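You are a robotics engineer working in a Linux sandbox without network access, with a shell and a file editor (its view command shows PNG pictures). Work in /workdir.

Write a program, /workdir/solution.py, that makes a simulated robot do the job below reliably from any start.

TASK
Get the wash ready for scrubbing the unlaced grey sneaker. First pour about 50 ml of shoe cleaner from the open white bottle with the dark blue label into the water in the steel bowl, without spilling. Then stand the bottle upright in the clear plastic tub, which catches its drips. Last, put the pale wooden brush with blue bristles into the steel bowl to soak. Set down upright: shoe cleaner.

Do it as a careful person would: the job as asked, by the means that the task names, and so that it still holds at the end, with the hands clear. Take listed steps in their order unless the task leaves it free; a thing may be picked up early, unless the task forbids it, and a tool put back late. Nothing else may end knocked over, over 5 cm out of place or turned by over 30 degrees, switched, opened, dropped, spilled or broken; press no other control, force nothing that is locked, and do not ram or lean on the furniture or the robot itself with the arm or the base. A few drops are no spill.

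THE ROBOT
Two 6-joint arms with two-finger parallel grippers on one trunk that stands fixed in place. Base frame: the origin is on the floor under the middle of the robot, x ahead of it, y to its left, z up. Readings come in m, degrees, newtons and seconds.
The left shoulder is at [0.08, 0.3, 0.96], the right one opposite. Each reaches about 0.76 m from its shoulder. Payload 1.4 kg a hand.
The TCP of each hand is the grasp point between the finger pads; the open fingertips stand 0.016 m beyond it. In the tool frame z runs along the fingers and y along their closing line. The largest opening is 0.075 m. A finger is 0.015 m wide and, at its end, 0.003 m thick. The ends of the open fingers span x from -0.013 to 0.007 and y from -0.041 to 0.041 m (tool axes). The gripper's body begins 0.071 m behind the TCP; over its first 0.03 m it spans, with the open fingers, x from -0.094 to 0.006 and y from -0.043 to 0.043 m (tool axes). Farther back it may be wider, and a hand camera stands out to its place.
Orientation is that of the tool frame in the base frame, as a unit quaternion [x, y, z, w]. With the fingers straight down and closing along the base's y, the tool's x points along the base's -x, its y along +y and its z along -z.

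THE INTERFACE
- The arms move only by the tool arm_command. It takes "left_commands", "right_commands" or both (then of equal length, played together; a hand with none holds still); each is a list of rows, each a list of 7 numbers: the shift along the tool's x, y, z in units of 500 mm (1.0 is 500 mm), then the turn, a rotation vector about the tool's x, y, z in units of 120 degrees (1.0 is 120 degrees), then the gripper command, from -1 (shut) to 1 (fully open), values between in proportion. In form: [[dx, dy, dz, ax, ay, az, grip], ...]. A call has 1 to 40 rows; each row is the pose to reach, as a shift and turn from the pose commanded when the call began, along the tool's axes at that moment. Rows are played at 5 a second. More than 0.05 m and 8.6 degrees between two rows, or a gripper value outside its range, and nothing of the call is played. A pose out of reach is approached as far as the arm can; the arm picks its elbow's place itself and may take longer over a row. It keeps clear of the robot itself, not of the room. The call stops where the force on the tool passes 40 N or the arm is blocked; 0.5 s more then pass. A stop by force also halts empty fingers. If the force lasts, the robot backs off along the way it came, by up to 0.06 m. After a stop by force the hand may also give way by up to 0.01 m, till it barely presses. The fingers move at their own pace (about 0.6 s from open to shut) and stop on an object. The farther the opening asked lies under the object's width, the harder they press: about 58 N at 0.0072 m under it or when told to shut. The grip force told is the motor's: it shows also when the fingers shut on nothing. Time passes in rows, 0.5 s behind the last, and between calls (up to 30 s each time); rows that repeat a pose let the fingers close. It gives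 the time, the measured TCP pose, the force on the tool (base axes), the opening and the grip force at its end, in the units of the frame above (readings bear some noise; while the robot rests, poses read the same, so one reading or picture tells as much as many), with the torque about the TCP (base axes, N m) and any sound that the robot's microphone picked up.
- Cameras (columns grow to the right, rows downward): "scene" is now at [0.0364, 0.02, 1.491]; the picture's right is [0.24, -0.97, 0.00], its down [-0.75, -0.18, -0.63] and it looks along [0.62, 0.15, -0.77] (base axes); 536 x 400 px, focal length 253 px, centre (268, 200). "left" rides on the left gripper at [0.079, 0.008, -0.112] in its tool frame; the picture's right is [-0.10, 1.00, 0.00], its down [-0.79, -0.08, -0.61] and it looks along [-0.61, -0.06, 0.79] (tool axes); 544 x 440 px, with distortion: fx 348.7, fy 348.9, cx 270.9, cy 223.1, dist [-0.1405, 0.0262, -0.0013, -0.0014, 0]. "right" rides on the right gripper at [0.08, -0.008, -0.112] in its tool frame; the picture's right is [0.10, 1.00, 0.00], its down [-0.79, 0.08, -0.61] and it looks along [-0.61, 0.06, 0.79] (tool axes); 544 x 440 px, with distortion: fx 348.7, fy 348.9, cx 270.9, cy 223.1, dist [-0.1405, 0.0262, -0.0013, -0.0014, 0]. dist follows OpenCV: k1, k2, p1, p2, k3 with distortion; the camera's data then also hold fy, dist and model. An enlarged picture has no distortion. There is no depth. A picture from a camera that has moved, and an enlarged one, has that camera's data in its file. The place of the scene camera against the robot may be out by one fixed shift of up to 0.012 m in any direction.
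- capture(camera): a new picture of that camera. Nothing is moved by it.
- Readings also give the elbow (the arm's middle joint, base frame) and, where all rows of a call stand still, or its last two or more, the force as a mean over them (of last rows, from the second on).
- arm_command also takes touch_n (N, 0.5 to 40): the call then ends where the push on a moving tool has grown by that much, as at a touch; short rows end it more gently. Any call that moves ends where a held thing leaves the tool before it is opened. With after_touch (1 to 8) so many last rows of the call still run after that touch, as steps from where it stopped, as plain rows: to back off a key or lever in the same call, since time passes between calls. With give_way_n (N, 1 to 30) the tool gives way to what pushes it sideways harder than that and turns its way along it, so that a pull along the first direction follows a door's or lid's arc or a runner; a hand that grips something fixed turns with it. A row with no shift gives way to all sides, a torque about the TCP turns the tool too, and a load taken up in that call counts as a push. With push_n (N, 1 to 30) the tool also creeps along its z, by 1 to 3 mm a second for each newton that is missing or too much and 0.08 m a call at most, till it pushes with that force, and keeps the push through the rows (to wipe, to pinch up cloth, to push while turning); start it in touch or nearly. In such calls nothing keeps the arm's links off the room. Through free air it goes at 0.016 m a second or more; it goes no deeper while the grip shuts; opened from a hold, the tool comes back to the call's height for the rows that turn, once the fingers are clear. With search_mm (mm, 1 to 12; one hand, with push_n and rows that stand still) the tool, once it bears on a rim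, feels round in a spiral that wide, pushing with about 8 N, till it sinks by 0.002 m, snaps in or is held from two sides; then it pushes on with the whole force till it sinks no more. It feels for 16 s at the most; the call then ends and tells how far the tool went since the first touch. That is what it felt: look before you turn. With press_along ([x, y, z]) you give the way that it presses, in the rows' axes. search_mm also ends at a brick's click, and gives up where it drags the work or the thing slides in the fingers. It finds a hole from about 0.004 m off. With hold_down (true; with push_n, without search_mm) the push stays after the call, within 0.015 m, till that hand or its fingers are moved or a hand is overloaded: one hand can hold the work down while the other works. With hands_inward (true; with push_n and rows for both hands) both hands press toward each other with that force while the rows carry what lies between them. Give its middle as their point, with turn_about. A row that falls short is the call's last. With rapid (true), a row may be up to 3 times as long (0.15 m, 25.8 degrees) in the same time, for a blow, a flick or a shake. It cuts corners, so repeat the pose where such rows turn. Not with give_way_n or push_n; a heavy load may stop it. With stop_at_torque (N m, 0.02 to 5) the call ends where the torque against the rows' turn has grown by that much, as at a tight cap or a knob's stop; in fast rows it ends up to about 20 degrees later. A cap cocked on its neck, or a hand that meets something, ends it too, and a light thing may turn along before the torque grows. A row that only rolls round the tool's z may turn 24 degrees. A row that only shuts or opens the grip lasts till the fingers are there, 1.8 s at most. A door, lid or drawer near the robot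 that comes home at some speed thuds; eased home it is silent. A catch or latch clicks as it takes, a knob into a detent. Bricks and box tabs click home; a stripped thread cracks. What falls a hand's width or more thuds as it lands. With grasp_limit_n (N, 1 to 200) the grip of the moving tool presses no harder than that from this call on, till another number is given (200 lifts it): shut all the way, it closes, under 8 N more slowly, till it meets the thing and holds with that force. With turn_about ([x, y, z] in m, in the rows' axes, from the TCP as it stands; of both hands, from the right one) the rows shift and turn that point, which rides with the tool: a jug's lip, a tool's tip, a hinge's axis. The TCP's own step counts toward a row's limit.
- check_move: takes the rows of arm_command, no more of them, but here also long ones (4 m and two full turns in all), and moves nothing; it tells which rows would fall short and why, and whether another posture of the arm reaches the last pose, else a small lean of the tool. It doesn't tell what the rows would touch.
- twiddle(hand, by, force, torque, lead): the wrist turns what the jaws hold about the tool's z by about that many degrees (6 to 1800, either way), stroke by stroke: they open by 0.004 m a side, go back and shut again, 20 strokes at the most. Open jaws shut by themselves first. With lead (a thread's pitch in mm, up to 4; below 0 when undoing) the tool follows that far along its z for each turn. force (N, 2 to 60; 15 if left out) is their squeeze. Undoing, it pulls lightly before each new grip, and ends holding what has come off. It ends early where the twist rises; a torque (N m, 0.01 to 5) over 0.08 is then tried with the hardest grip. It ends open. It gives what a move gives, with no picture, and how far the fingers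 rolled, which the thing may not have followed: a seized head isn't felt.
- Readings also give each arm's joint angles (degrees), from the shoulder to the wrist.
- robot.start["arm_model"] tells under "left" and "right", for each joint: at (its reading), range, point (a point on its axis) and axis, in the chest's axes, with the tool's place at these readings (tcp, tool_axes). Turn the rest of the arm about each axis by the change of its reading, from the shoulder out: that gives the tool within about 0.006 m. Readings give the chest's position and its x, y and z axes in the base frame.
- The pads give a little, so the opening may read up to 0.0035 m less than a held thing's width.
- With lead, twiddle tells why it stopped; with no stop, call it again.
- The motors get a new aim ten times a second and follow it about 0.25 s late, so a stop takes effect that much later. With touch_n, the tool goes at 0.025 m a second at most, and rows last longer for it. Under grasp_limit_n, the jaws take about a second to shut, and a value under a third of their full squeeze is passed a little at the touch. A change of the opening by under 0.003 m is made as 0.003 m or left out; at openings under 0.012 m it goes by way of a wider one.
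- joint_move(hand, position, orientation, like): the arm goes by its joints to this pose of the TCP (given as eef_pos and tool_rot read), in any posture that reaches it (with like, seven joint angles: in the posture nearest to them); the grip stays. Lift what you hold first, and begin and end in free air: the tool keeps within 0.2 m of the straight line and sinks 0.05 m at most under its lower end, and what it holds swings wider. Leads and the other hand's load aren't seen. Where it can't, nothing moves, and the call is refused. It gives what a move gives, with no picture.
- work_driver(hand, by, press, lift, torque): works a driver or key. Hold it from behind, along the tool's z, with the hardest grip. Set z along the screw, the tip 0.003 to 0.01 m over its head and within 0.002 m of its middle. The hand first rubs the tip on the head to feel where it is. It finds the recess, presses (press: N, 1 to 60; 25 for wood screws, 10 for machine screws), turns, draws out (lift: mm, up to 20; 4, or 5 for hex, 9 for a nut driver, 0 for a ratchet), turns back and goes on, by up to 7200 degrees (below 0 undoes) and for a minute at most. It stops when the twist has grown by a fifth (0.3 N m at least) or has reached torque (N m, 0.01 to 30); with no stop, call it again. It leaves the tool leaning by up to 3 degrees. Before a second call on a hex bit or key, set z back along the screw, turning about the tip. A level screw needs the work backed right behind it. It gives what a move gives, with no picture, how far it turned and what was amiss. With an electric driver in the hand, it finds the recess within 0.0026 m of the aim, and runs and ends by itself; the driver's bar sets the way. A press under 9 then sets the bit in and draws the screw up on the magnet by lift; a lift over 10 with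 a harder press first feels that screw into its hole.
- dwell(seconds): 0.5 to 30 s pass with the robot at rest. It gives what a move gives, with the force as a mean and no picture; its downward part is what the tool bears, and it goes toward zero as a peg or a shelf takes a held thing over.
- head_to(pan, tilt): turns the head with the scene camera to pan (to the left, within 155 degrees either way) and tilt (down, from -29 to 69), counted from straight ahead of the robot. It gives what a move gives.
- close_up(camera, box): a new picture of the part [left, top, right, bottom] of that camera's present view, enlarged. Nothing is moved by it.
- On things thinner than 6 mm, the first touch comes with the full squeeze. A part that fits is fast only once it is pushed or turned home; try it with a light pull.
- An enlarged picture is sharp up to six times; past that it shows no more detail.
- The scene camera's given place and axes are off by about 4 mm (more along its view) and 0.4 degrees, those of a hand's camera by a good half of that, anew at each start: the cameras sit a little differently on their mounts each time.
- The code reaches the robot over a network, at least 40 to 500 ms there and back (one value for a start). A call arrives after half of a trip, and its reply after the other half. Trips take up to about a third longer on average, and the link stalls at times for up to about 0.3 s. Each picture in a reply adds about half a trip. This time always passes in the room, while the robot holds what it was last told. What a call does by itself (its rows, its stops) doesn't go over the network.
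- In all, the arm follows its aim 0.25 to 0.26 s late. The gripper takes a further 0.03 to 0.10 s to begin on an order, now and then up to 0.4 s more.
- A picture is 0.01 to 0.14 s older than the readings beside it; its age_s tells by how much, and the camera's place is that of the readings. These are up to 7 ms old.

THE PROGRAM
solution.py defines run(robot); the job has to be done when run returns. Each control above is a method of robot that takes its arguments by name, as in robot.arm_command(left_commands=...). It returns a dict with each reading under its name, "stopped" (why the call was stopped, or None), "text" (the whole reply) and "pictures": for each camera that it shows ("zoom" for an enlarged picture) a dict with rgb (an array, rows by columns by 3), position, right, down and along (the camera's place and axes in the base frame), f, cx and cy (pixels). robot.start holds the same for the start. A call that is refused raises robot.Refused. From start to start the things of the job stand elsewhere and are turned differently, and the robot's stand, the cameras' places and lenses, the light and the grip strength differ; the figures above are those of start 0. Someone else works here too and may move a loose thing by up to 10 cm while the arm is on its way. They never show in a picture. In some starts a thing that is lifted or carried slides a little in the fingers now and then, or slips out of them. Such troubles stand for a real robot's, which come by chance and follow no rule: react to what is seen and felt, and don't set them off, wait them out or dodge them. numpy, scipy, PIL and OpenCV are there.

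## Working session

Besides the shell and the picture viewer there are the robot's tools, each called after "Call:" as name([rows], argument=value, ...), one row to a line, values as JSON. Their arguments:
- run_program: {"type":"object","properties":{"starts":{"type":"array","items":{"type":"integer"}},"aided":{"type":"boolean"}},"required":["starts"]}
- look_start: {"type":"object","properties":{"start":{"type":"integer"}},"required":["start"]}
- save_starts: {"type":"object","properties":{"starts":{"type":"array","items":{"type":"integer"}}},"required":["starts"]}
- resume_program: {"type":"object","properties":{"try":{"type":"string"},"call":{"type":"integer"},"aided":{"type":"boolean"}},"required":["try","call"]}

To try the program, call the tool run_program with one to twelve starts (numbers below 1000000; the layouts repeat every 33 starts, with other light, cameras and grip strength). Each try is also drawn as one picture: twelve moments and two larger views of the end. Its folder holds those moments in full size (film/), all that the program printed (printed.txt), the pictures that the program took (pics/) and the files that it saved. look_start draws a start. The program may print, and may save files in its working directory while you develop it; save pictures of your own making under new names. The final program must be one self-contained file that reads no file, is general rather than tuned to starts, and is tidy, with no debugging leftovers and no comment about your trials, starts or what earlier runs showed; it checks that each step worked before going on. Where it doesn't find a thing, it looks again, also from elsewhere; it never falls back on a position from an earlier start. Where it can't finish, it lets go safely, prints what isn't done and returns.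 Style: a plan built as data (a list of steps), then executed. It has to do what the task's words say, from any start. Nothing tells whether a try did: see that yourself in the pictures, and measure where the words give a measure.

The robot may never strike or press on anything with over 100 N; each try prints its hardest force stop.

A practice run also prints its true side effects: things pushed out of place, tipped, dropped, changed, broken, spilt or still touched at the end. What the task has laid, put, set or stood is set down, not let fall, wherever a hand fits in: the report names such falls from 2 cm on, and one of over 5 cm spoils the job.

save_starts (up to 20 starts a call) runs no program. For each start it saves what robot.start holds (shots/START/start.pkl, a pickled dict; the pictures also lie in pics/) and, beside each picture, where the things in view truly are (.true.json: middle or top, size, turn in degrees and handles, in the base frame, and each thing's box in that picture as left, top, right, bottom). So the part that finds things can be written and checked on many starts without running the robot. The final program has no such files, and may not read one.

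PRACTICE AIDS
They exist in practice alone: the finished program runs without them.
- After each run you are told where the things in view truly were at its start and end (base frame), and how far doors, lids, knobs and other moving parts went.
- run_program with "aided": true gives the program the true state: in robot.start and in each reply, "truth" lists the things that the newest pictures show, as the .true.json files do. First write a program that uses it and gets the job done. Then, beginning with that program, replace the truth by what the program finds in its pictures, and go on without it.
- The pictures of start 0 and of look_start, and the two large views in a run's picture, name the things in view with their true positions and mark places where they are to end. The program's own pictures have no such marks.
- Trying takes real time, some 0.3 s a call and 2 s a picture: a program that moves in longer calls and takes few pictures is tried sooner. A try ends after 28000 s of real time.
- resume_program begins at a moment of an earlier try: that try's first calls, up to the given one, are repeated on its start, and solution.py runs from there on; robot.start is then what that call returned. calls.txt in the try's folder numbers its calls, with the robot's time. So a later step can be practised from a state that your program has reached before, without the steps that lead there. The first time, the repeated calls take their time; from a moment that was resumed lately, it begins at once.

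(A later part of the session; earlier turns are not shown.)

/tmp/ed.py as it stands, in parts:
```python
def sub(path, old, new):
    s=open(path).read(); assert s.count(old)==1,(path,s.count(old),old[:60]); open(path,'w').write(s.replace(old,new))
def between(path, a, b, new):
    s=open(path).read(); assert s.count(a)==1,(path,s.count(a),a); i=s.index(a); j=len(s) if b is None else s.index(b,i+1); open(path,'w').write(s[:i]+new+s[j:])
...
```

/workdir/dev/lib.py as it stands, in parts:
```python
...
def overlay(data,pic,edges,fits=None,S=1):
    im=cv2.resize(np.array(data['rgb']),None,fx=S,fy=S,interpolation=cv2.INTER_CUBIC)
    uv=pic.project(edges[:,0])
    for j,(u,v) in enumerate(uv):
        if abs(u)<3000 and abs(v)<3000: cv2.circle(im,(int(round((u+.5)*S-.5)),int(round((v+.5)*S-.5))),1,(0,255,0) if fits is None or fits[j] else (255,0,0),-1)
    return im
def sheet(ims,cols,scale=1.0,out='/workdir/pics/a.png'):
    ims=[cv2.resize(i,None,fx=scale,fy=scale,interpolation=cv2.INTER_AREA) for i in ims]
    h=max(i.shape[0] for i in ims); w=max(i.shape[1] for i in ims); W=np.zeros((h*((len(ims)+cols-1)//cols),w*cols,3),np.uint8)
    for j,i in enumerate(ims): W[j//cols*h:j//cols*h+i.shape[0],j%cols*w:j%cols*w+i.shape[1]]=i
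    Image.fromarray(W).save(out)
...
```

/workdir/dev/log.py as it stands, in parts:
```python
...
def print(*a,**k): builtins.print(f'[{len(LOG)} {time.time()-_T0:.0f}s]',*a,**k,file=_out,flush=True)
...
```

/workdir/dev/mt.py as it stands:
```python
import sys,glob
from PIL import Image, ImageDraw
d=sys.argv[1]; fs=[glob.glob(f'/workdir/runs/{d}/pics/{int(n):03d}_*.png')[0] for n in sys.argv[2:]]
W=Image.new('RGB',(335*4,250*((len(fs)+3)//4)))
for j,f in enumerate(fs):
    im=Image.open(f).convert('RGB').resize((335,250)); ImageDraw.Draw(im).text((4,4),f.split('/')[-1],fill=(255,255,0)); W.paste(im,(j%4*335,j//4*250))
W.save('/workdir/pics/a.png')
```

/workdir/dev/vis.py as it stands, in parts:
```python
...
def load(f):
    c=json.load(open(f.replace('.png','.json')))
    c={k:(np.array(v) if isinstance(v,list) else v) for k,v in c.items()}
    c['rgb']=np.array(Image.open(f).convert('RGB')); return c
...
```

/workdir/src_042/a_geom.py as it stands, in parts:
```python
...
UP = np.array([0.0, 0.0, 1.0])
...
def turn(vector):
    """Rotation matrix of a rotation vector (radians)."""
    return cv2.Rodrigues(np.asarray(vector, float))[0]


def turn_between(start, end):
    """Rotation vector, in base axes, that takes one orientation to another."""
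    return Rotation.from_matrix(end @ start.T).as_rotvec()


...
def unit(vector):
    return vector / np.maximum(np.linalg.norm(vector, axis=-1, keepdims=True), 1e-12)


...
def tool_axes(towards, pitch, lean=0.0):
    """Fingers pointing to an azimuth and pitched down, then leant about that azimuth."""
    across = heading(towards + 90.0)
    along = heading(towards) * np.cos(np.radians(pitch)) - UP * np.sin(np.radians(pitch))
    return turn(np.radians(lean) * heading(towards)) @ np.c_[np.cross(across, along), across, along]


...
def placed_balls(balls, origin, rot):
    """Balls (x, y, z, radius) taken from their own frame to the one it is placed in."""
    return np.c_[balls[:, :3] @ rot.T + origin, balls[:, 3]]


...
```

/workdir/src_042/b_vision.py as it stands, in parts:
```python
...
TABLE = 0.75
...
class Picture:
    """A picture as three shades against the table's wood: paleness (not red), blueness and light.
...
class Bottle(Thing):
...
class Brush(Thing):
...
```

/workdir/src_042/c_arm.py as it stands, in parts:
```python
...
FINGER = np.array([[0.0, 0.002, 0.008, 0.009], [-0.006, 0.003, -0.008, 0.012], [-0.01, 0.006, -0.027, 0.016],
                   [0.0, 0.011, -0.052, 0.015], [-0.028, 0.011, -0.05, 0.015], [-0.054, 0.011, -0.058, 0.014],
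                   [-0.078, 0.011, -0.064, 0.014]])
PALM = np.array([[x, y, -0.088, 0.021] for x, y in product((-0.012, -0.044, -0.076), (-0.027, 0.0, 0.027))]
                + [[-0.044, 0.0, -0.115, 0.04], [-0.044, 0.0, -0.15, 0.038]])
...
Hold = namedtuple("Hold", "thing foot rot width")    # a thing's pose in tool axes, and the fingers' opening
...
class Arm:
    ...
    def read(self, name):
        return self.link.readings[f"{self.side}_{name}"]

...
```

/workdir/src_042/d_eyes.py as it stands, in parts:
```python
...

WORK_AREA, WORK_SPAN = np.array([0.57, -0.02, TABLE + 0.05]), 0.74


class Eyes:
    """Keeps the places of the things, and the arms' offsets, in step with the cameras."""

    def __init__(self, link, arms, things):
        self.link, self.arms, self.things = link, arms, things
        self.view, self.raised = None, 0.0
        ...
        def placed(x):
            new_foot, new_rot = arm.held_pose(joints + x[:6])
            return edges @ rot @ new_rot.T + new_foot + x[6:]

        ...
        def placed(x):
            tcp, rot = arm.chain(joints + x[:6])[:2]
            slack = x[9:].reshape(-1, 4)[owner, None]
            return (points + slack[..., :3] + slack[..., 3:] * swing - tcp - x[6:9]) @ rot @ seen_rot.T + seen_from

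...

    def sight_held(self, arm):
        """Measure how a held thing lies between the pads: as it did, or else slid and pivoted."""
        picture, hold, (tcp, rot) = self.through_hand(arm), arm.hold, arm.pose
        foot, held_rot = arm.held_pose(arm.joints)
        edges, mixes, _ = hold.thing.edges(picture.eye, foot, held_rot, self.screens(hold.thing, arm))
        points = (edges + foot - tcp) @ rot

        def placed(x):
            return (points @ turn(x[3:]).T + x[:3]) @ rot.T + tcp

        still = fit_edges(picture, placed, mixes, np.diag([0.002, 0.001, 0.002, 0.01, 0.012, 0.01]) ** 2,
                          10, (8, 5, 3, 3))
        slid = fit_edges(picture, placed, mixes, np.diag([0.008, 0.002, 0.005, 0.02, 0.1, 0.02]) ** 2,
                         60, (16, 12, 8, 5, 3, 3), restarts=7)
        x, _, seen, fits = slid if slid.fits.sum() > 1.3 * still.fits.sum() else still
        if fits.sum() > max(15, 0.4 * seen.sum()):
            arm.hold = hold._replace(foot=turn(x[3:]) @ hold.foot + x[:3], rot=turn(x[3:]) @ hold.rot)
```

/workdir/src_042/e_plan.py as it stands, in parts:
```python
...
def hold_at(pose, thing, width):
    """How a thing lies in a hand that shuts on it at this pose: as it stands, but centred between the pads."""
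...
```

```bash
cd /workdir; sed -n 95,135p runs/042_start2015/calls.txt | tr '\n' ';'; echo; ls runs/042_start2015/pics | grep png | sed -n 55,100p | tr '\n' ' '; echo; echo; tail -62 runs/042_start2018/calls.txt | tr '\n' ';'; echo; ls runs/042_start2018/pics | grep png | tail -42 | tr '\n' ' '
```

```text
95 198.2 s arm_command;96 198.4 s capture;97 199.2 s close_up;98 206.8 s arm_command;99 207.1 s close_up;100 207.5 s capture;101 208.3 s close_up;102 210.3 s arm_command;103 213.6 s arm_command;104 216.1 s arm_command;105 218.1 s arm_command;106 222.5 s arm_command;107 229.2 s arm_command;108 229.4 s close_up;109 230.0 s close_up;110 237.4 s arm_command;111 237.7 s close_up;112 238.2 s close_up;113 238.6 s close_up;114 239.1 s close_up;115 242.4 s arm_command;116 242.6 s capture;117 245.6 s arm_command;118 249.6 s arm_command;119 249.9 s capture;120 253.3 s arm_command;121 255.5 s arm_command;122 255.8 s capture;123 256.4 s close_up;124 259.7 s arm_command;125 260.7 s joint_move;126 262.9 s arm_command;127 269.5 s arm_command;128 269.8 s close_up;129 270.4 s close_up;130 271.4 s close_up;131 272.6 s close_up;132 273.7 s close_up;133 278.6 s arm_command;134 278.9 s capture;135 283.6 s arm_command;
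119_right.png 120_zoom.png 122_zoom.png 123_right.png 124_zoom.png 133_zoom.png 134_zoom.png 137_zoom.png 138_zoom.png 139_zoom.png 140_zoom.png 142_left.png 145_left.png 149_left.png 150_zoom.png 156_zoom.png 157_zoom.png 158_zoom.png 159_zoom.png 160_zoom.png 162_left.png 164_zoom.png 166_zoom.png 167_zoom.png 169_left.png 171_zoom.png 172_zoom.png 174_zoom.png 176_left.png 178_zoom.png 179_zoom.png 180_zoom.png 183_right.png 185_zoom.png 186_zoom.png 187_zoom.png 189_right.png 191_zoom.png 192_zoom.png 193_zoom.png 196_right.png 198_zoom.png 199_zoom.png 200_zoom.png 201_zoom.png 202_zoom.png 

68 122.3 s close_up;69 126.9 s arm_command;70 127.1 s close_up;71 129.7 s dwell;72 129.7 s close_up;73 132.4 s dwell;74 132.4 s close_up;75 137.1 s arm_command;76 137.1 s close_up;77 139.8 s dwell;78 139.8 s close_up;79 142.5 s dwell;80 142.5 s close_up;81 147.2 s arm_command;82 147.3 s close_up;83 149.9 s dwell;84 150.0 s close_up;85 152.6 s dwell;86 152.7 s close_up;87 157.3 s arm_command;88 157.4 s close_up;89 160.0 s dwell;90 160.1 s close_up;91 162.7 s dwell;92 162.8 s close_up;93 165.4 s arm_command;94 170.1 s arm_command;95 170.2 s capture;96 170.8 s close_up;97 177.2 s arm_command;98 177.3 s close_up;99 177.5 s capture;100 178.0 s close_up;101 179.7 s arm_command;102 182.7 s arm_command;103 183.4 s joint_move;104 183.5 s close_up;105 183.7 s capture;106 184.2 s close_up;107 187.7 s arm_command;108 187.8 s close_up;109 188.2 s close_up;110 188.5 s capture;111 189.1 s close_up;112 219.1 s close_up;113 219.3 s capture;114 219.9 s close_up;115 250.0 s close_up;116 250.1 s capture;117 250.7 s close_up;118 280.8 s close_up;119 281.0 s capture;120 281.6 s close_up;121 311.8 s close_up;122 312.0 s capture;123 312.6 s close_up;124 342.6 s close_up;125 342.8 s capture;126 343.4 s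 close_up;127 373.5 s close_up;128 373.6 s capture;129 374.4 s close_up;
086_zoom.png 088_zoom.png 090_zoom.png 093_zoom.png 095_zoom.png 097_zoom.png 100_zoom.png 102_zoom.png 104_zoom.png 107_zoom.png 109_zoom.png 111_zoom.png 115_right.png 116_zoom.png 118_zoom.png 119_right.png 120_zoom.png 125_zoom.png 126_right.png 127_zoom.png 129_zoom.png 130_zoom.png 131_right.png 132_zoom.png 133_zoom.png 135_right.png 136_zoom.png 137_zoom.png 139_right.png 140_zoom.png 141_zoom.png 143_right.png 144_zoom.png 145_zoom.png 147_right.png 148_zoom.png 149_zoom.png 151_right.png 152_zoom.png 153_zoom.png 155_right.png 156_zoom.png 
```

View /workdir/runs/042_start2018/film.png

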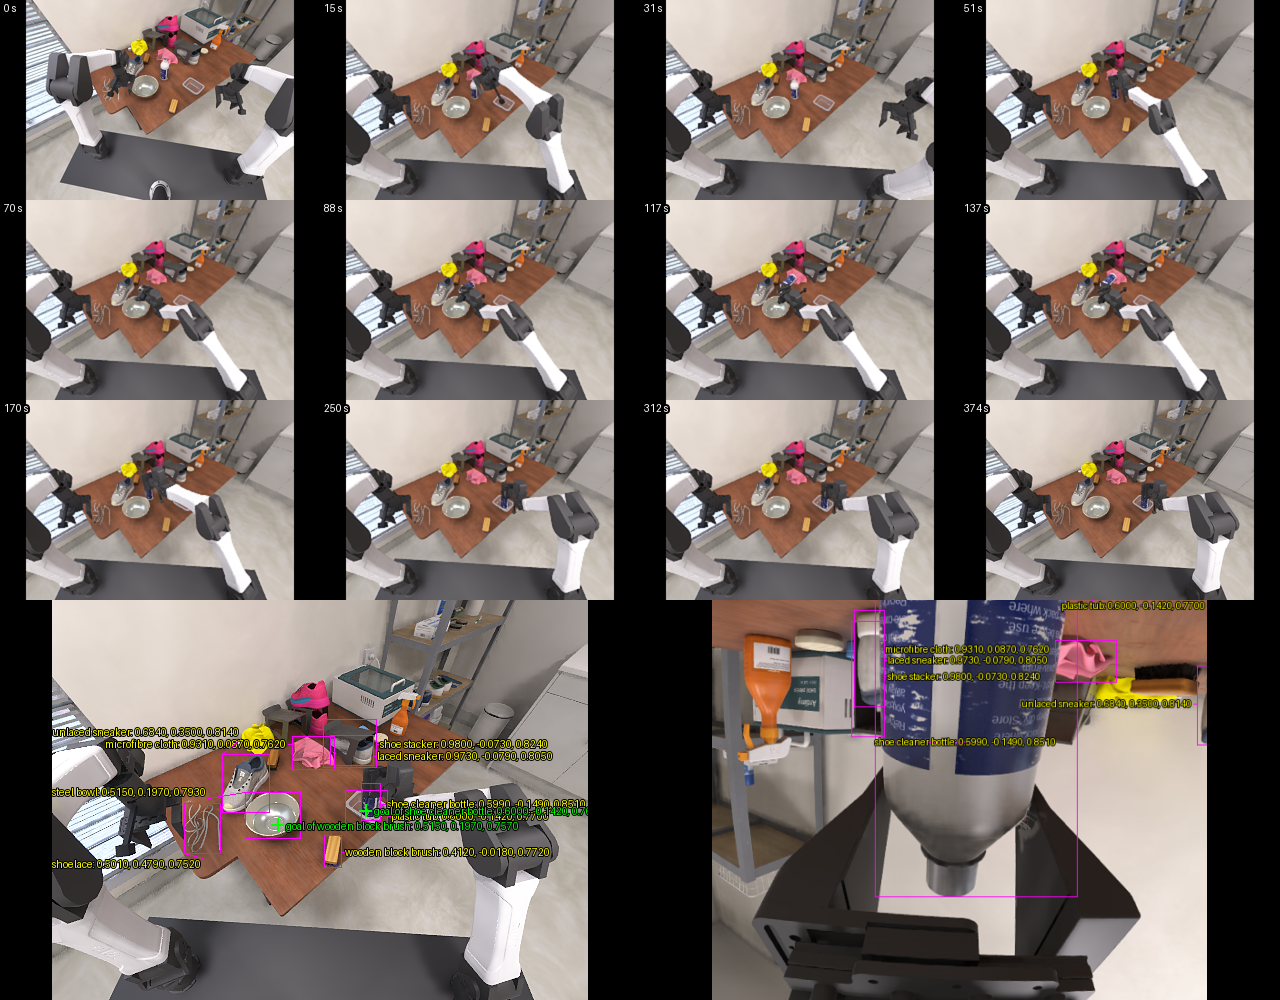

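```bash
cd /workdir && python dev/mt.py 042_start2018 115 116 119 120 126 127 131 132; for n in 115_right 119_right 126_right 131_right; do python3 -c "
import json;d=json.load(open('runs/042_start2018/pics/$n.json'));print(d['position'],d['along'])"; done
```

```text
[0.5119, 0.0257, 0.9284] [0.7288, 0.6108, 0.3094]
[0.486, -0.1891, 0.8632] [0.8975, 0.3021, 0.3212]
[0.5115, -0.1807, 0.8334] [0.837, 0.2899, 0.4641]
[0.4858, -0.1892, 0.8623] [0.9134, 0.3079, 0.2661]
```

View /workdir/pics/a.png

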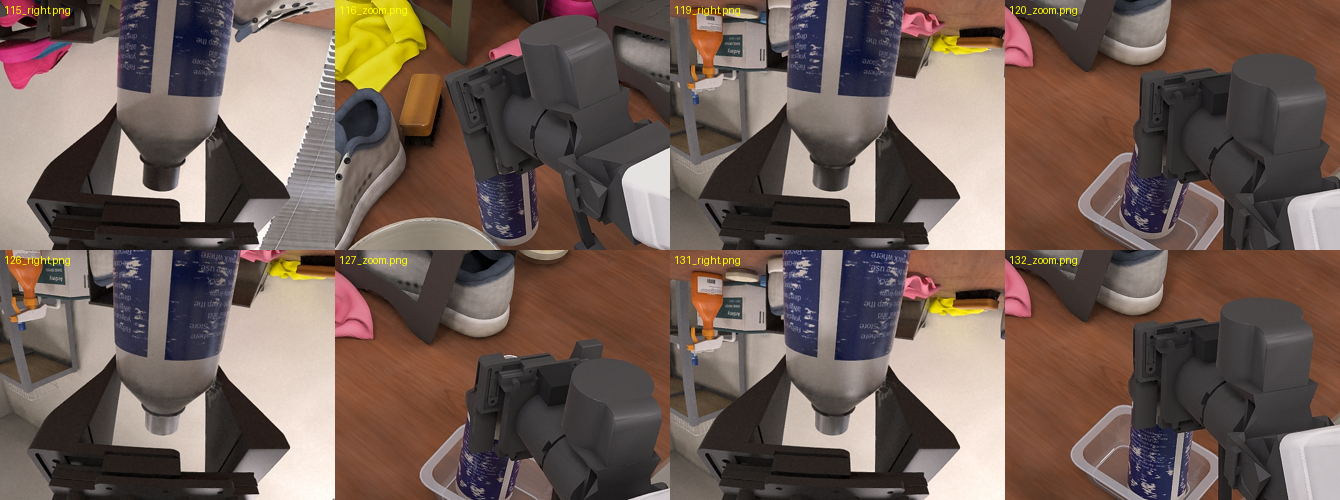

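```bash
cd /workdir && ls runs/042_start2018/pics | grep png | head -60 | tr '\n' ' '; head -50 runs/042_start2018/calls.txt | tr '\n' ';'
```

```text
000_left.png 000_right.png 000_scene.png 005_scene.png 006_zoom.png 007_zoom.png 008_zoom.png 009_zoom.png 010_zoom.png 011_zoom.png 012_zoom.png 015_right.png 019_left.png 024_zoom.png 025_zoom.png 026_zoom.png 027_zoom.png 029_right.png 032_right.png 036_right.png 037_zoom.png 040_zoom.png 041_zoom.png 042_zoom.png 043_zoom.png 044_right.png 045_zoom.png 049_zoom.png 051_zoom.png 054_zoom.png 056_zoom.png 059_zoom.png 061_zoom.png 064_zoom.png 066_zoom.png 069_zoom.png 071_zoom.png 074_zoom.png 076_zoom.png 079_zoom.png 081_zoom.png 083_zoom.png 086_zoom.png 088_zoom.png 090_zoom.png 093_zoom.png 095_zoom.png 097_zoom.png 100_zoom.png 102_zoom.png 104_zoom.png 107_zoom.png 109_zoom.png 111_zoom.png 115_right.png 116_zoom.png 118_zoom.png 119_right.png 120_zoom.png 125_zoom.png 1 3.0 s arm_command;2 6.0 s arm_command;3 7.2 s head_to;4 7.2 s capture;5 7.3 s close_up;6 7.5 s close_up;7 7.7 s close_up;8 7.8 s close_up;9 8.1 s close_up;10 8.7 s close_up;11 9.3 s close_up;12 15.4 s arm_command;13 15.5 s capture;14 22.0 s arm_command;15 25.8 s arm_command;16 25.8 s capture;17 31.2 s arm_command;18 37.1 s arm_command;19 37.1 s close_up;20 37.6 s close_up;21 37.7 s close_up;22 37.8 s close_up;23 40.5 s arm_command;24 40.5 s capture;25 45.6 s arm_command;26 45.7 s capture;27 48.4 s arm_command;28 50.9 s arm_command;29 50.9 s capture;30 51.4 s close_up;31 56.0 s arm_command;32 56.0 s close_up;33 56.5 s close_up;34 56.5 s close_up;35 56.8 s close_up;36 56.9 s capture;37 57.3 s close_up;38 62.5 s arm_command;39 64.1 s arm_command;40 64.2 s close_up;41 66.8 s dwell;42 66.9 s close_up;43 69.5 s dwell;44 69.6 s close_up;45 74.2 s arm_command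;46 74.3 s close_up;47 78.9 s arm_command;48 79.0 s close_up;49 83.6 s arm_command;50 83.7 s close_up;
```

```bash
cd /workdir && python dev/mt.py 042_start2018 32 36 44 115 37 45 116 118
```

```text
(no output)
```

View /workdir/pics/a.png

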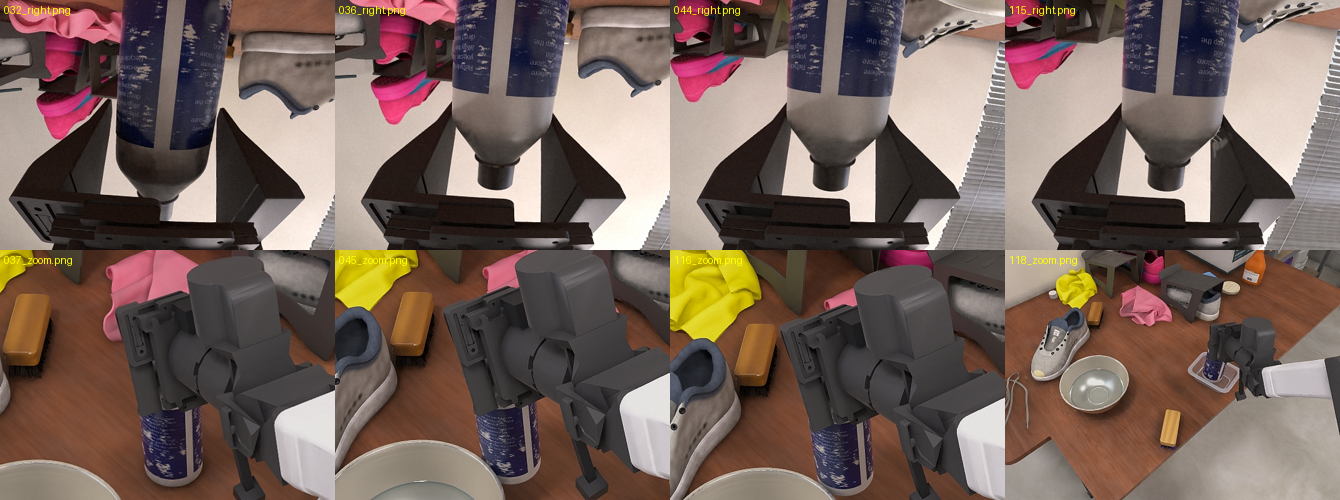

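Call:
save_starts(starts=[2018,2015])

```text
shots/2018: start.pkl, pics/000_scene.true.json, pics/000_right.true.json, pics/000_left.true.json
shots/2015: start.pkl, pics/000_scene.true.json, pics/000_right.true.json, pics/000_left.true.json
```

```bash
cd /workdir && cat dev/data.py | head -40; grep -l sight_held dev/*.py
```

```text
import pickle,glob,numpy as np
np.set_printoptions(precision=3,suppress=True,linewidth=200)
NAMES=dict(bottle='shoe cleaner bottle',bowl='steel bowl',tub='plastic tub',brush='wooden block brush',shoe='unlaced sneaker')
def runs(pat):
    for d in sorted(glob.glob('/workdir/runs/'+pat),key=lambda d:(d.split('_start')[0],int(d.split('start')[-1]))):
        try: s,L=pickle.load(open(d+'/log.pkl','rb'))
        except FileNotFoundError: continue
        yield int(d.split('start')[-1]),s,L
def truth(r):
    t={x['name']:x for x in r.get('truth',[])}
    return {k:t[n] for k,n in NAMES.items() if n in t}
dev/log.py
dev/r1.py
```

```bash
cd /workdir && cat > dev/h1.py <<'E'
from lib import *
import json,time
def load(d,n):
    f=glob.glob(f'/workdir/runs/{d}/pics/{n:03d}_*.png')[0]; j=json.load(open(f[:-4]+'.json')); j['rgb']=np.array(Image.open(f).convert('RGB')); return j
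def in_tool(start,side,data):
    p=start['pictures'][side]; R=Rotation.from_quat(start[side+'_tool_rot']).as_matrix(); t=np.array(start[side+'_eef_pos'])
    return dict(data,position=(np.array(p['position'])-t)@R,**{k:np.array(p[k])@R for k in('right','down','along')})
class FakeArm:
    def __init__(s,hold,side): s.hold=hold; s.pose=(np.zeros(3),np.eye(3)); s.joints=None; s.side=side
    def held_pose(s,j): return s.hold.foot,s.hold.rot
class FakeEyes(Eyes):
    def __init__(s,pic,w): s.pic=pic; s.w=w
    def through_hand(s,arm): return s.pic
    def screens(s,thing,arm):
        f=FINGER+[0,s.w/2,0,0]; return np.vstack([f,f*[1,-1,1,1],PALM])
SPY=[]; _fit=fit_edges
def fit_edges(picture,placed,mixes,doubt,*a,**k):
    r=_fit(picture,placed,mixes,doubt,*a,**k); SPY.append((placed(r[0]),r)); return r
import lib; lib.fit_edges=fit_edges
def describe(h): return f'foot {(h.foot*1e3).round(1)} along {(-h.foot@h.rot[:,2])*1e3:.1f} pitch {np.degrees(np.arctan2(-h.rot[2,2],-h.rot[0,2])):.1f}'
if __name__=='__main__':
    start=pickle.load(open('/workdir/shots/2018/start.pkl','rb')); B=Bottle(); B.foot=np.zeros(3)
    hold=hold_at((0.108*UP,tool_axes(0,22)),B,0.061); arm=FakeArm(hold,'right'); print(describe(hold)); ims=[]
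    for n in (36,44,115,119,126,131,135):
        d=load('042_start2018',n); pic=Picture(in_tool(start,'right',d),np.zeros(3)); SPY.clear(); t=time.time()
        FakeEyes(pic,0.061).sight_held(arm); print(n,describe(arm.hold),[(r.fits.sum(),r.seen.sum()) for _,r in SPY],f'{time.time()-t:.1f}s')
        e,r=max(SPY,key=lambda s:s[1].fits.sum()); ims.append(overlay(d,pic,e,r.fits))
    sheet(ims,4,0.6)
E
cd dev && python h1.py
```

```text
foot [100.1   0.   40.5] along 108.0 pitch 22.0
36 foot [90.8 -0.6 33.9] along 96.9 pitch 20.9 [(np.int64(26), np.int64(70)), (np.int64(38), np.int64(75))] 0.5s
44 foot [75.9 -1.2 25.4] along 80.1 pitch 19.0 [(np.int64(28), np.int64(66)), (np.int64(45), np.int64(83))] 0.3s
115 foot [75.9 -1.1 25.5] along 80.1 pitch 19.0 [(np.int64(39), np.int64(81)), (np.int64(44), np.int64(99))] 0.4s
119 foot [60.9 -1.8 23.2] along 65.2 pitch 20.0 [(np.int64(27), np.int64(81)), (np.int64(42), np.int64(99))] 0.4s
126 foot [61.4 -2.6 12.9] along 62.8 pitch 11.4 [(np.int64(26), np.int64(92)), (np.int64(38), np.int64(92))] 0.5s
131 foot [61.4 -2.6 12.9] along 62.8 pitch 11.4 [(np.int64(30), np.int64(91)), (np.int64(34), np.int64(91))] 0.5s
135 foot [61.4 -2.6 12.9] along 62.8 pitch 11.4 [(np.int64(27), np.int64(91)), (np.int64(35), np.int64(91))] 0.4s
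```

View /workdir/pics/a.png

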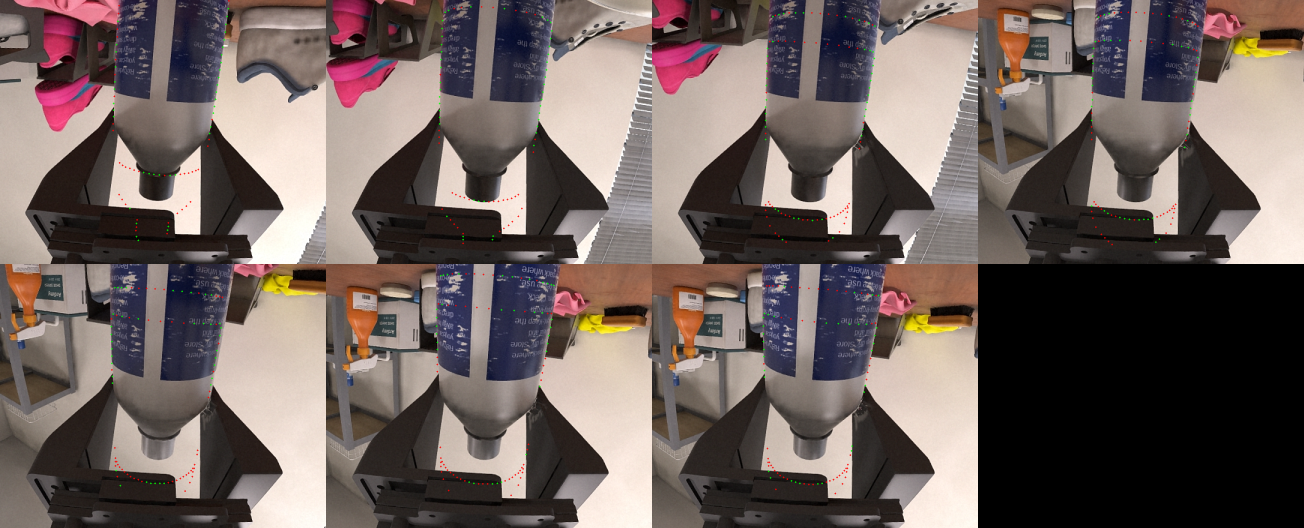

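```bash
cd /workdir && cat > dev/h2.py <<'E'
from h1 import *
S=[]
for d in sorted(glob.glob('/workdir/runs/0[12]*_start*/log.pkl')):
    if int(d.split('/')[-2][:3])<19: continue
    start,L=pickle.load(open(d,'rb'))
    for i,e in enumerate(L[:-1]):
        if e[1]=='capture' and e[2]['camera']!='scene' and e[5] and e[5]['arms'][e[2]['camera']]['hold']:
            side=e[2]['camera']; h=e[5]['arms'][side]['hold']; h2=L[i+1][5]['arms'][side]['hold']
            data=in_tool(start,side,e[3]['pictures'][side]); data['rgb']=cv2.imencode('.png',np.array(data['rgb']))[1]
            S.append(dict(run=d.split('/')[-2],call=e[0],data=data,hold=h,after=h2,down=e[5]['arms'][side]['pose'][1].T@-UP))
pickle.dump(S,open('/tmp/held.pkl','wb'))
import collections
print(len(S),collections.Counter((s['hold'][0],round(s['hold'][3],2)) for s in S))
for s in S:
    a,b=s['hold'],s['after']
    if b is None: continue
    ang=np.degrees(np.linalg.norm(turn_between(a[2],b[2])))
    mid=lambda h: h[1]+h[2]@(a[2].T@-a[1])
    if ang>3 or np.linalg.norm(mid(b))>0.004: print(s['run'],s['call'],a[0],round(a[3],3),'turn',round(ang,1),'slide',(mid(b)*1e3).round(0))
E
cd dev && python h2.py
```

```text
216 Counter({('bottle', 0.06): 151, ('brush', 0.04): 65})
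019_start1 152 brush 0.042 turn 0.9 slide [-2.  1. -4.]
019_start26 122 bottle 0.059 turn 2.7 slide [ 2.  1. -5.]
019_start26 126 bottle 0.059 turn 4.2 slide [ 2. -2. -5.]
019_start31 117 bottle 0.059 turn 2.4 slide [5. 1. 1.]
019_start6 103 bottle 0.06 turn 6.0 slide [ 7. -1. -3.]
019_start6 107 bottle 0.06 turn 0.9 slide [ 4.  1. -2.]
019_start9 103 bottle 0.061 turn 0.7 slide [ 8. -1.  1.]
019_start9 129 brush 0.04 turn 3.6 slide [2. 0. 2.]
020_start5 90 brush 0.04 turn 3.6 slide [-2.  4. -1.]
021_start10 137 brush 0.041 turn 1.6 slide [-5. -0.  5.]
021_start11 147 brush 0.043 turn 0.3 slide [ 3. -0.  2.]
021_start13 138 bottle 0.06 turn 6.8 slide [ 9.  0. -1.]
021_start13 142 bottle 0.06 turn 0.4 slide [5. 0. 2.]
021_start13 176 brush 0.04 turn 3.3 slide [0. 1. 2.]
021_start15 110 bottle 0.06 turn 2.0 slide [6. 0. 3.]
021_start15 114 bottle 0.06 turn 1.9 slide [ 7. -0.  1.]
021_start15 138 brush 0.04 turn 3.4 slide [ 1. -1.  2.]
021_start2 164 brush 0.04 turn 5.7 slide [ 1. -1.  3.]
021_start26 175 bottle 0.059 turn 3.8 slide [ 1. -1.  0.]
021_start26 179 bottle 0.059 turn 0.3 slide [ 5. -0.  2.]
021_start26 283 brush 0.043 turn 3.4 slide [-3.  2. -5.]
021_start26 287 brush 0.043 turn 3.2 slide [ 1. -3. -0.]
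021_start3 98 bottle 0.061 turn 3.1 slide [ 1. -0. -1.]
021_start3 137 brush 0.04 turn 3.9 slide [1. 0. 2.]
021_start6 169 brush 0.041 turn 1.3 slide [-3.  1.  3.]
025_start24 117 bottle 0.06 turn 0.5 slide [ 3. -0. -3.]
025_start28 44 bottle 0.059 turn 2.2 slide [32. -1.  7.]
025_start28 204 brush 0.04 turn 4.2 slide [ 3. -1.  2.]
025_start29 120 bottle 0.06 turn 1.1 slide [ 5.  1. -5.]
025_start3 93 bottle 0.06 turn 4.5 slide [ 2. -1. -1.]
025_start3 128 brush 0.04 turn 4.1 slide [ 5. -0.  6.]
```

```bash
cd /workdir && python3 - <<'E'
exec(open('/tmp/ed.py').read())
between(D,"    def sight_held(self",None,'''    def sight_held(self, arm):
        """Measure how a held thing lies between the pads: as it did, or else slid down and pivoted."""
        picture, (tcp, rot), screens = self.through_hand(arm), arm.pose, self.screens(arm.hold.thing, arm)

        def refined(hold, doubt, *stage):
            """A hold laid on the picture, and by how many points it agrees more than not."""
            edges, mixes, _ = hold.thing.edges(picture.eye, tcp + rot @ hold.foot, rot @ hold.rot, screens)
            points = edges @ rot + hold.foot
            x, _, seen, fits = fit_edges(picture, lambda x: (points @ turn(x[3:]).T + x[:3]) @ rot.T + tcp,
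                                         mixes, np.diag(doubt) ** 2, *stage)
            return moved_in_hand(hold, x[:3], x[3:]), 2 * fits.sum() - seen.sum()

        down = unit(-rot[2] * [1.0, 0.0, 1.0])
        guesses = [moved_in_hand(arm.hold, slide * down, [0.0, pivot, 0.0])
                   for slide, pivot in product(np.arange(-0.008, 0.041, 0.008), (-0.2, 0.0, 0.2))]
        slid = [refined(guess, SLIDE_DOUBT, 20, (12, 8, 5))[0] for guess in guesses]
        slid, agrees = max((refined(hold, HOLD_DOUBT, 0, (5, 3, 3)) for hold in slid), key=lambda pair: pair[1])
        still, still_agrees = refined(arm.hold, HOLD_DOUBT, 10, (8, 5, 3, 3))
        if agrees > max(still_agrees, 0) + 12:
            arm.hold = slid
        elif still_agrees > -10:
            arm.hold = still
''')
sub(D,'''WORK_AREA, WORK_SPAN = np.array([0.57, -0.02, TABLE + 0.05]), 0.74
''','''WORK_AREA, WORK_SPAN = np.array([0.57, -0.02, TABLE + 0.05]), 0.74
HOLD_DOUBT = [0.002, 0.001, 0.002, 0.01, 0.012, 0.01]    # of a held thing's shift and turn, in tool axes
SLIDE_DOUBT = [0.005, 0.002, 0.005, 0.02, 0.1, 0.02]


def moved_in_hand(hold, shift, spin):
    return hold._replace(foot=turn(spin) @ hold.foot + shift, rot=turn(spin) @ hold.rot)
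''')
E
cat > dev/h3.py <<'E'
from h1 import *
S=pickle.load(open('/tmp/held.pkl','rb')); part=int(sys.argv[1]); rng=np.random.default_rng(part)
old=open('/workdir/src_042/d_eyes.py').read(); ns=dict(globals()); exec(old,ns); OLD=ns['Eyes'].sight_held
def thing(n): t=Bottle() if n=='bottle' else Brush(); return t
def err(a,b):
    return max(np.linalg.norm(a.foot+a.rot@p-b.foot-b.rot@p) for p in ([0,0,0],[0,0,a.thing.height]) ) if a.thing.height>0.1 else max(np.linalg.norm(a.foot+a.rot@p-b.foot-b.rot@p) for p in ([0.04,0,0.02],[-0.04,0,0.02]))
class PA(FakeArm):
    def __init__(s,hold,down):
        s.hold=hold; s.joints=None; s.R=Rotation.align_vectors([-UP],[down])[0].as_matrix(); s.pose=(np.zeros(3),s.R)
    def held_pose(s,j): return s.R@s.hold.foot,s.R@s.hold.rot
class PE(FakeEyes):
    def screens(s,thing,arm): return placed_balls(FakeEyes.screens(s,thing,arm),np.zeros(3),arm.R)
if __name__=='__main__':
  out=[]
  for s in S[part::4]:
    if s['after'] is None: continue
    d=dict(s['data'],rgb=cv2.imdecode(s['data']['rgb'],1)); t=thing(s['hold'][0]); ref=Hold(t,*s['after'][1:]); before=Hold(t,*s['hold'][1:])
    down=unit(s['down']*[1,0,1]); row=[]
    big=0.035 if t.height>0.1 else 0.015
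    for prior in (before,moved_in_hand(ref,-rng.uniform(0.3,1)*big*down,[0,rng.uniform(-0.15,0.15),0])):
        for f in (OLD,Eyes.sight_held):
            arm=PA(prior,s['down']); pic=Picture(d,np.zeros(3),arm.R); SPY.clear(); t0=time.time(); f(PE(pic,ref.width),arm); row.append(err(arm.hold,ref)*1e3)
    out.append(row); r=SPY[-1][1]
    if max(row[1],row[3])>5: print(s['run'],s['call'],s['hold'][0],np.round(row),f'{time.time()-t0:.1f}s',flush=True)
  out=np.array(out); print(len(out),'over 5mm',(out>5).sum(0),'over 10',(out>10).sum(0),'median',np.median(out,0))
E
cd dev; python h1.py; (OMP_NUM_THREADS=1 timeout 550 python h3.py 0 > /tmp/h0.txt 2>&1 & OMP_NUM_THREADS=1 timeout 550 python h3.py 1 > /tmp/h1.txt 2>&1; wait); cat /tmp/h0.txt /tmp/h1.txt
```

```text
foot [100.1   0.   40.5] along 108.0 pitch 22.0
36 foot [100.1   0.   40.5] along 108.0 pitch 22.0 [(np.int64(22), np.int64(68)), (np.int64(23), np.int64(75)), (np.int64(18), np.int64(74)), (np.int64(25), np.int64(72)), (np.int64(35), np.int64(70)), (np.int64(24), np.int64(73)), (np.int64(18), np.int64(67)), (np.int64(25), np.int64(69)), (np.int64(27), np.int64(72)), (np.int64(22), np.int64(71)), (np.int64(22), np.int64(67)), (np.int64(24), np.int64(68)), (np.int64(18), np.int64(77)), (np.int64(21), np.int64(74)), (np.int64(14), np.int64(67)), (np.int64(20), np.int64(69)), (np.int64(15), np.int64(63)), (np.int64(13), np.int64(68)), (np.int64(16), np.int64(64)), (np.int64(15), np.int64(61)), (np.int64(9), np.int64(54)), (np.int64(22), np.int64(77)), (np.int64(20), np.int64(67)), (np.int64(15), np.int64(74)), (np.int64(30), np.int64(71)), (np.int64(32), np.int64(72)), (np.int64(29), np.int64(77)), (np.int64(23), np.int64(68)), (np.int64(32), np.int64(68)), (np.int64(20), np.int64(71)), (np.int64(17), np.int64(70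)), (np.int64(27), np.int64(71)), (np.int64(21), np.int64(71)), (np.int64(25), np.int64(75)), (np.int64(25), np.int64(70)), (np.int64(16), np.int64(65)), (np.int64(19), np.int64(70)), (np.int64(21), np.int64(65)), (np.int64(12), np.int64(68)), (np.int64(15), np.int64(70)), (np.int64(14), np.int64(61)), (np.int64(12), np.int64(60)), (np.int64(26), np.int64(70))] 0.4s
44 foot [100.1   0.   40.5] along 108.0 pitch 22.0 [(np.int64(24), np.int64(71)), (np.int64(33), np.int64(73)), (np.int64(28), np.int64(74)), (np.int64(20), np.int64(70)), (np.int64(34), np.int64(73)), (np.int64(28), np.int64(73)), (np.int64(26), np.int64(64)), (np.int64(32), np.int64(67)), (np.int64(24), np.int64(73)), (np.int64(19), np.int64(71)), (np.int64(22), np.int64(69)), (np.int64(18), np.int64(67)), (np.int64(21), np.int64(77)), (np.int64(21), np.int64(72)), (np.int64(19), np.int64(66)), (np.int64(13), np.int64(67)), (np.int64(21), np.int64(65)), (np.int64(21), np.int64(67)), (np.int64(14), np.int64(64)), (np.int64(19), np.int64(63)), (np.int64(10), np.int64(58)), (np.int64(21), np.int64(72)), (np.int64(31), np.int64(71)), (np.int64(20), np.int64(77)), (np.int64(23), np.int64(73)), (np.int64(28), np.int64(66)), (np.int64(23), np.int64(78)), (np.int64(25), np.int64(72)), (np.int64(29), np.int64(69)), (np.int64(22), np.int64(69)), (np.int64(17), np.int64(68)), (np.int64(21), np.int64(69)), (np.int64(17), np.int64(69)), (np.int64(18), np.int64(74)), (np.int64(19), np.int64(66)), (np.int64(14), np.int64(62)), (np.int64(16), np.int64(69)), (np.int64(22), np.int64(68)), (np.int64(17), np.int64(63)), (np.int64(12), np.int64(68)), (np.int64(13), np.int64(62)), (np.int64(10), np.int64(48)), (np.int64(22), np.int64(70))] 0.5s
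115 foot [100.1   0.   40.5] along 108.0 pitch 22.0 [(np.int64(17), np.int64(72)), (np.int64(31), np.int64(74)), (np.int64(23), np.int64(75)), (np.int64(26), np.int64(70)), (np.int64(34), np.int64(69)), (np.int64(25), np.int64(73)), (np.int64(25), np.int64(64)), (np.int64(34), np.int64(67)), (np.int64(25), np.int64(73)), (np.int64(22), np.int64(72)), (np.int64(23), np.int64(69)), (np.int64(23), np.int64(67)), (np.int64(21), np.int64(77)), (np.int64(24), np.int64(72)), (np.int64(20), np.int64(66)), (np.int64(16), np.int64(67)), (np.int64(16), np.int64(63)), (np.int64(22), np.int64(67)), (np.int64(15), np.int64(62)), (np.int64(19), np.int64(63)), (np.int64(13), np.int64(56)), (np.int64(17), np.int64(71)), (np.int64(28), np.int64(71)), (np.int64(20), np.int64(74)), (np.int64(25), np.int64(67)), (np.int64(35), np.int64(72)), (np.int64(19), np.int64(78)), (np.int64(31), np.int64(72)), (np.int64(31), np.int64(71)), (np.int64(25), np.int64(69)), (np.int64(25), np.int64(66)), (np.int64(20), np.int64(69)), (np.int64(19), np.int64(67)), (np.int64(18), np.int64(70)), (np.int64(21), np.int64(66)), (np.int64(19), np.int64(62)), (np.int64(16), np.int64(68)), (np.int64(19), np.int64(68)), (np.int64(17), np.int64(64)), (np.int64(12), np.int64(65)), (np.int64(17), np.int64(65)), (np.int64(11), np.int64(47)), (np.int64(29), np.int64(70))] 0.5s
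119 foot [100.1   0.   40.5] along 108.0 pitch 22.0 [(np.int64(21), np.int64(74)), (np.int64(24), np.int64(77)), (np.int64(18), np.int64(75)), (np.int64(15), np.int64(71)), (np.int64(27), np.int64(71)), (np.int64(24), np.int64(73)), (np.int64(20), np.int64(64)), (np.int64(28), np.int64(67)), (np.int64(20), np.int64(71)), (np.int64(19), np.int64(71)), (np.int64(22), np.int64(68)), (np.int64(19), np.int64(67)), (np.int64(21), np.int64(77)), (np.int64(24), np.int64(72)), (np.int64(21), np.int64(66)), (np.int64(16), np.int64(68)), (np.int64(19), np.int64(64)), (np.int64(18), np.int64(67)), (np.int64(19), np.int64(63)), (np.int64(14), np.int64(59)), (np.int64(14), np.int64(56)), (np.int64(20), np.int64(70)), (np.int64(16), np.int64(65)), (np.int64(20), np.int64(75)), (np.int64(19), np.int64(72)), (np.int64(28), np.int64(69)), (np.int64(24), np.int64(76)), (np.int64(23), np.int64(71)), (np.int64(29), np.int64(72)), (np.int64(19), np.int64(71)), (np.int64(20), np.int64(68)), (np.int64(23), np.int64(67)), (np.int64(19), np.int64(67)), (np.int64(26), np.int64(75)), (np.int64(20), np.int64(70)), (np.int64(18), np.int64(67)), (np.int64(18), np.int64(67)), (np.int64(19), np.int64(67)), (np.int64(17), np.int64(63)), (np.int64(17), np.int64(68)), (np.int64(17), np.int64(60)), (np.int64(15), np.int64(55)), (np.int64(14), np.int64(71))] 0.3s
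126 foot [100.1   0.   40.5] along 108.0 pitch 22.0 [(np.int64(20), np.int64(73)), (np.int64(23), np.int64(78)), (np.int64(25), np.int64(74)), (np.int64(22), np.int64(74)), (np.int64(19), np.int64(70)), (np.int64(28), np.int64(72)), (np.int64(16), np.int64(68)), (np.int64(23), np.int64(66)), (np.int64(22), np.int64(74)), (np.int64(15), np.int64(69)), (np.int64(21), np.int64(70)), (np.int64(13), np.int64(65)), (np.int64(15), np.int64(75)), (np.int64(13), np.int64(69)), (np.int64(15), np.int64(66)), (np.int64(16), np.int64(69)), (np.int64(11), np.int64(65)), (np.int64(20), np.int64(66)), (np.int64(19), np.int64(65)), (np.int64(14), np.int64(61)), (np.int64(7), np.int64(54)), (np.int64(17), np.int64(70)), (np.int64(24), np.int64(67)), (np.int64(19), np.int64(74)), (np.int64(19), np.int64(68)), (np.int64(24), np.int64(69)), (np.int64(30), np.int64(77)), (np.int64(23), np.int64(69)), (np.int64(25), np.int64(75)), (np.int64(27), np.int64(70)), (np.int64(21), np.int64(70)), (np.int64(18), np.int64(69)), (np.int64(18), np.int64(71)), (np.int64(20), np.int64(74)), (np.int64(13), np.int64(69)), (np.int64(14), np.int64(68)), (np.int64(17), np.int64(66)), (np.int64(11), np.int64(65)), (np.int64(17), np.int64(62)), (np.int64(14), np.int64(67)), (np.int64(9), np.int64(65)), (np.int64(11), np.int64(61)), (np.int64(25), np.int64(71))] 0.3s
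131 foot [100.1   0.   40.5] along 108.0 pitch 22.0 [(np.int64(24), np.int64(75)), (np.int64(25), np.int64(75)), (np.int64(24), np.int64(76)), (np.int64(21), np.int64(74)), (np.int64(24), np.int64(71)), (np.int64(24), np.int64(73)), (np.int64(16), np.int64(70)), (np.int64(24), np.int64(67)), (np.int64(28), np.int64(74)), (np.int64(18), np.int64(75)), (np.int64(25), np.int64(69)), (np.int64(21), np.int64(68)), (np.int64(19), np.int64(73)), (np.int64(22), np.int64(70)), (np.int64(23), np.int64(66)), (np.int64(16), np.int64(67)), (np.int64(9), np.int64(63)), (np.int64(14), np.int64(66)), (np.int64(17), np.int64(65)), (np.int64(13), np.int64(61)), (np.int64(13), np.int64(55)), (np.int64(22), np.int64(70)), (np.int64(21), np.int64(73)), (np.int64(21), np.int64(75)), (np.int64(21), np.int64(68)), (np.int64(23), np.int64(66)), (np.int64(26), np.int64(72)), (np.int64(21), np.int64(66)), (np.int64(20), np.int64(70)), (np.int64(33), np.int64(70)), (np.int64(23), np.int64(67)), (np.int64(27), np.int64(70)), (np.int64(13), np.int64(65)), (np.int64(24), np.int64(74)), (np.int64(18), np.int64(65)), (np.int64(17), np.int64(67)), (np.int64(16), np.int64(69)), (np.int64(10), np.int64(71)), (np.int64(14), np.int64(62)), (np.int64(14), np.int64(65)), (np.int64(14), np.int64(62)), (np.int64(12), np.int64(57)), (np.int64(17), np.int64(71))] 0.3s
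135 foot [100.1   0.   40.5] along 108.0 pitch 22.0 [(np.int64(20), np.int64(75)), (np.int64(20), np.int64(74)), (np.int64(24), np.int64(76)), (np.int64(25), np.int64(74)), (np.int64(23), np.int64(71)), (np.int64(27), np.int64(71)), (np.int64(18), np.int64(70)), (np.int64(23), np.int64(67)), (np.int64(29), np.int64(74)), (np.int64(17), np.int64(73)), (np.int64(25), np.int64(69)), (np.int64(19), np.int64(68)), (np.int64(16), np.int64(74)), (np.int64(19), np.int64(70)), (np.int64(17), np.int64(67)), (np.int64(15), np.int64(66)), (np.int64(10), np.int64(63)), (np.int64(15), np.int64(66)), (np.int64(13), np.int64(65)), (np.int64(15), np.int64(63)), (np.int64(12), np.int64(53)), (np.int64(20), np.int64(68)), (np.int64(20), np.int64(75)), (np.int64(26), np.int64(74)), (np.int64(16), np.int64(67)), (np.int64(23), np.int64(66)), (np.int64(28), np.int64(76)), (np.int64(20), np.int64(66)), (np.int64(24), np.int64(71)), (np.int64(30), np.int64(70)), (np.int64(17), np.int64(71)), (np.int64(22), np.int64(69)), (np.int64(14), np.int64(65)), (np.int64(21), np.int64(71)), (np.int64(25), np.int64(68)), (np.int64(18), np.int64(66)), (np.int64(16), np.int64(69)), (np.int64(11), np.int64(69)), (np.int64(13), np.int64(64)), (np.int64(17), np.int64(64)), (np.int64(10), np.int64(56)), (np.int64(12), np.int64(61)), (np.int64(16), np.int64(71))] 0.3s
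019_start26 153 bottle [ 4.  4. 35.  5.] 0.3s
019_start31 142 brush [2. 2. 3. 9.] 0.2s
021_start18 119 brush [0. 0. 8. 8.] 0.2s
021_start6 169 brush [ 1.  5. 16. 16.] 0.3s
025_start19 30 bottle [ 3.  3. 24. 23.] 0.5s
025_start21 97 bottle [ 2.  2. 29. 34.] 0.5s
025_start28 44 bottle [2. 4. 5. 6.] 0.3s
025_start29 152 brush [ 3. 21. 21. 21.] 0.4s
54 over 5mm [ 1  1 29  8] over 10 [ 0  1 26  4] median [1.454 1.595 7.496 2.228]
019_start26 132 bottle [ 2.  6. 29.  2.] 0.5s
019_start26 144 bottle [ 3.  6. 24.  6.] 0.5s
019_start26 156 bottle [4. 4. 5. 6.] 0.3s
019_start31 146 brush [ 1.  1.  5. 10.] 0.2s
019_start6 128 brush [ 1.  4.  9. 17.] 0.2s
021_start11 147 brush [ 4.  4.  4. 17.] 0.2s
021_start18 123 brush [ 0.  0. 13. 13.] 0.2s
021_start31 117 bottle [1. 2. 2. 7.] 0.4s
021_start6 173 brush [2. 3. 2. 6.] 0.3s
025_start21 101 bottle [ 2.  2. 30. 34.] 0.4s
025_start29 156 brush [ 1. 21.  9. 21.] 0.3s
025_start30 161 brush [ 2.  2. 10. 15.] 0.2s
54 over 5mm [ 0  3 29 11] over 10 [ 0  1 24  6] median [1.176 1.532 8.908 2.054]
```

```bash
cd /workdir && cat > dev/h4.py <<'E'
from h3 import *
def best(): 
    return max(SPY[21:],key=lambda s:2*s[1].fits.sum()-s[1].seen.sum())
def show(d,arm,ref=None):
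    pic=Picture(d,np.zeros(3),arm.R); SPY.clear(); Eyes.sight_held(PE(pic,arm.hold.width),arm)
    sc=sorted([(int(2*r.fits.sum()-r.seen.sum()),int(r.fits.sum())) for _,r in SPY[21:-1]])[::-1][:4]
    e,r=best(); print('  ',describe(arm.hold),sc,'still',2*SPY[-1][1].fits.sum()-SPY[-1][1].seen.sum())
    return overlay(d,pic,e,r.fits)
ims=[]
start=pickle.load(open('/workdir/shots/2018/start.pkl','rb')); B=Bottle(); B.foot=np.zeros(3); rot=tool_axes(0,22)
hold=hold_at((0.108*UP,rot),B,0.061); arm=PA(hold,rot.T@-UP)
for n in (36,115,126): ims.append(show(in_tool(start,'right',load('042_start2018',n)),arm))
for run,call,push in [('025_start19',30,0.02),('025_start21',97,0.028),('025_start29',152,0),('021_start6',169,0.012),('021_start18',123,0.012)]:
    s=next(s for s in S if s['run']==run and s['call']==call); d=dict(s['data'],rgb=cv2.imdecode(s['data']['rgb'],1)); t=thing(s['hold'][0]); ref=Hold(t,*s['after'][1:]); down=unit(s['down']*[1,0,1])
    print(run,describe(ref)); ims.append(show(d,PA(moved_in_hand(ref,-push*down,[0,0.,0]),s['down'])))
sheet(ims,4,0.62)
E
cd dev; python h4.py
```

```text
Traceback (most recent call last):
  File "/workdir/dev/h4.py", line 1, in <module>
    from h3 import *
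  File "/workdir/dev/h3.py", line 2, in <module>
    S=pickle.load(open('/tmp/held.pkl','rb')); part=int(sys.argv[1]); rng=np.random.default_rng(part)
                                                        ~~~~~~~~^^^
IndexError: list index out of range
```

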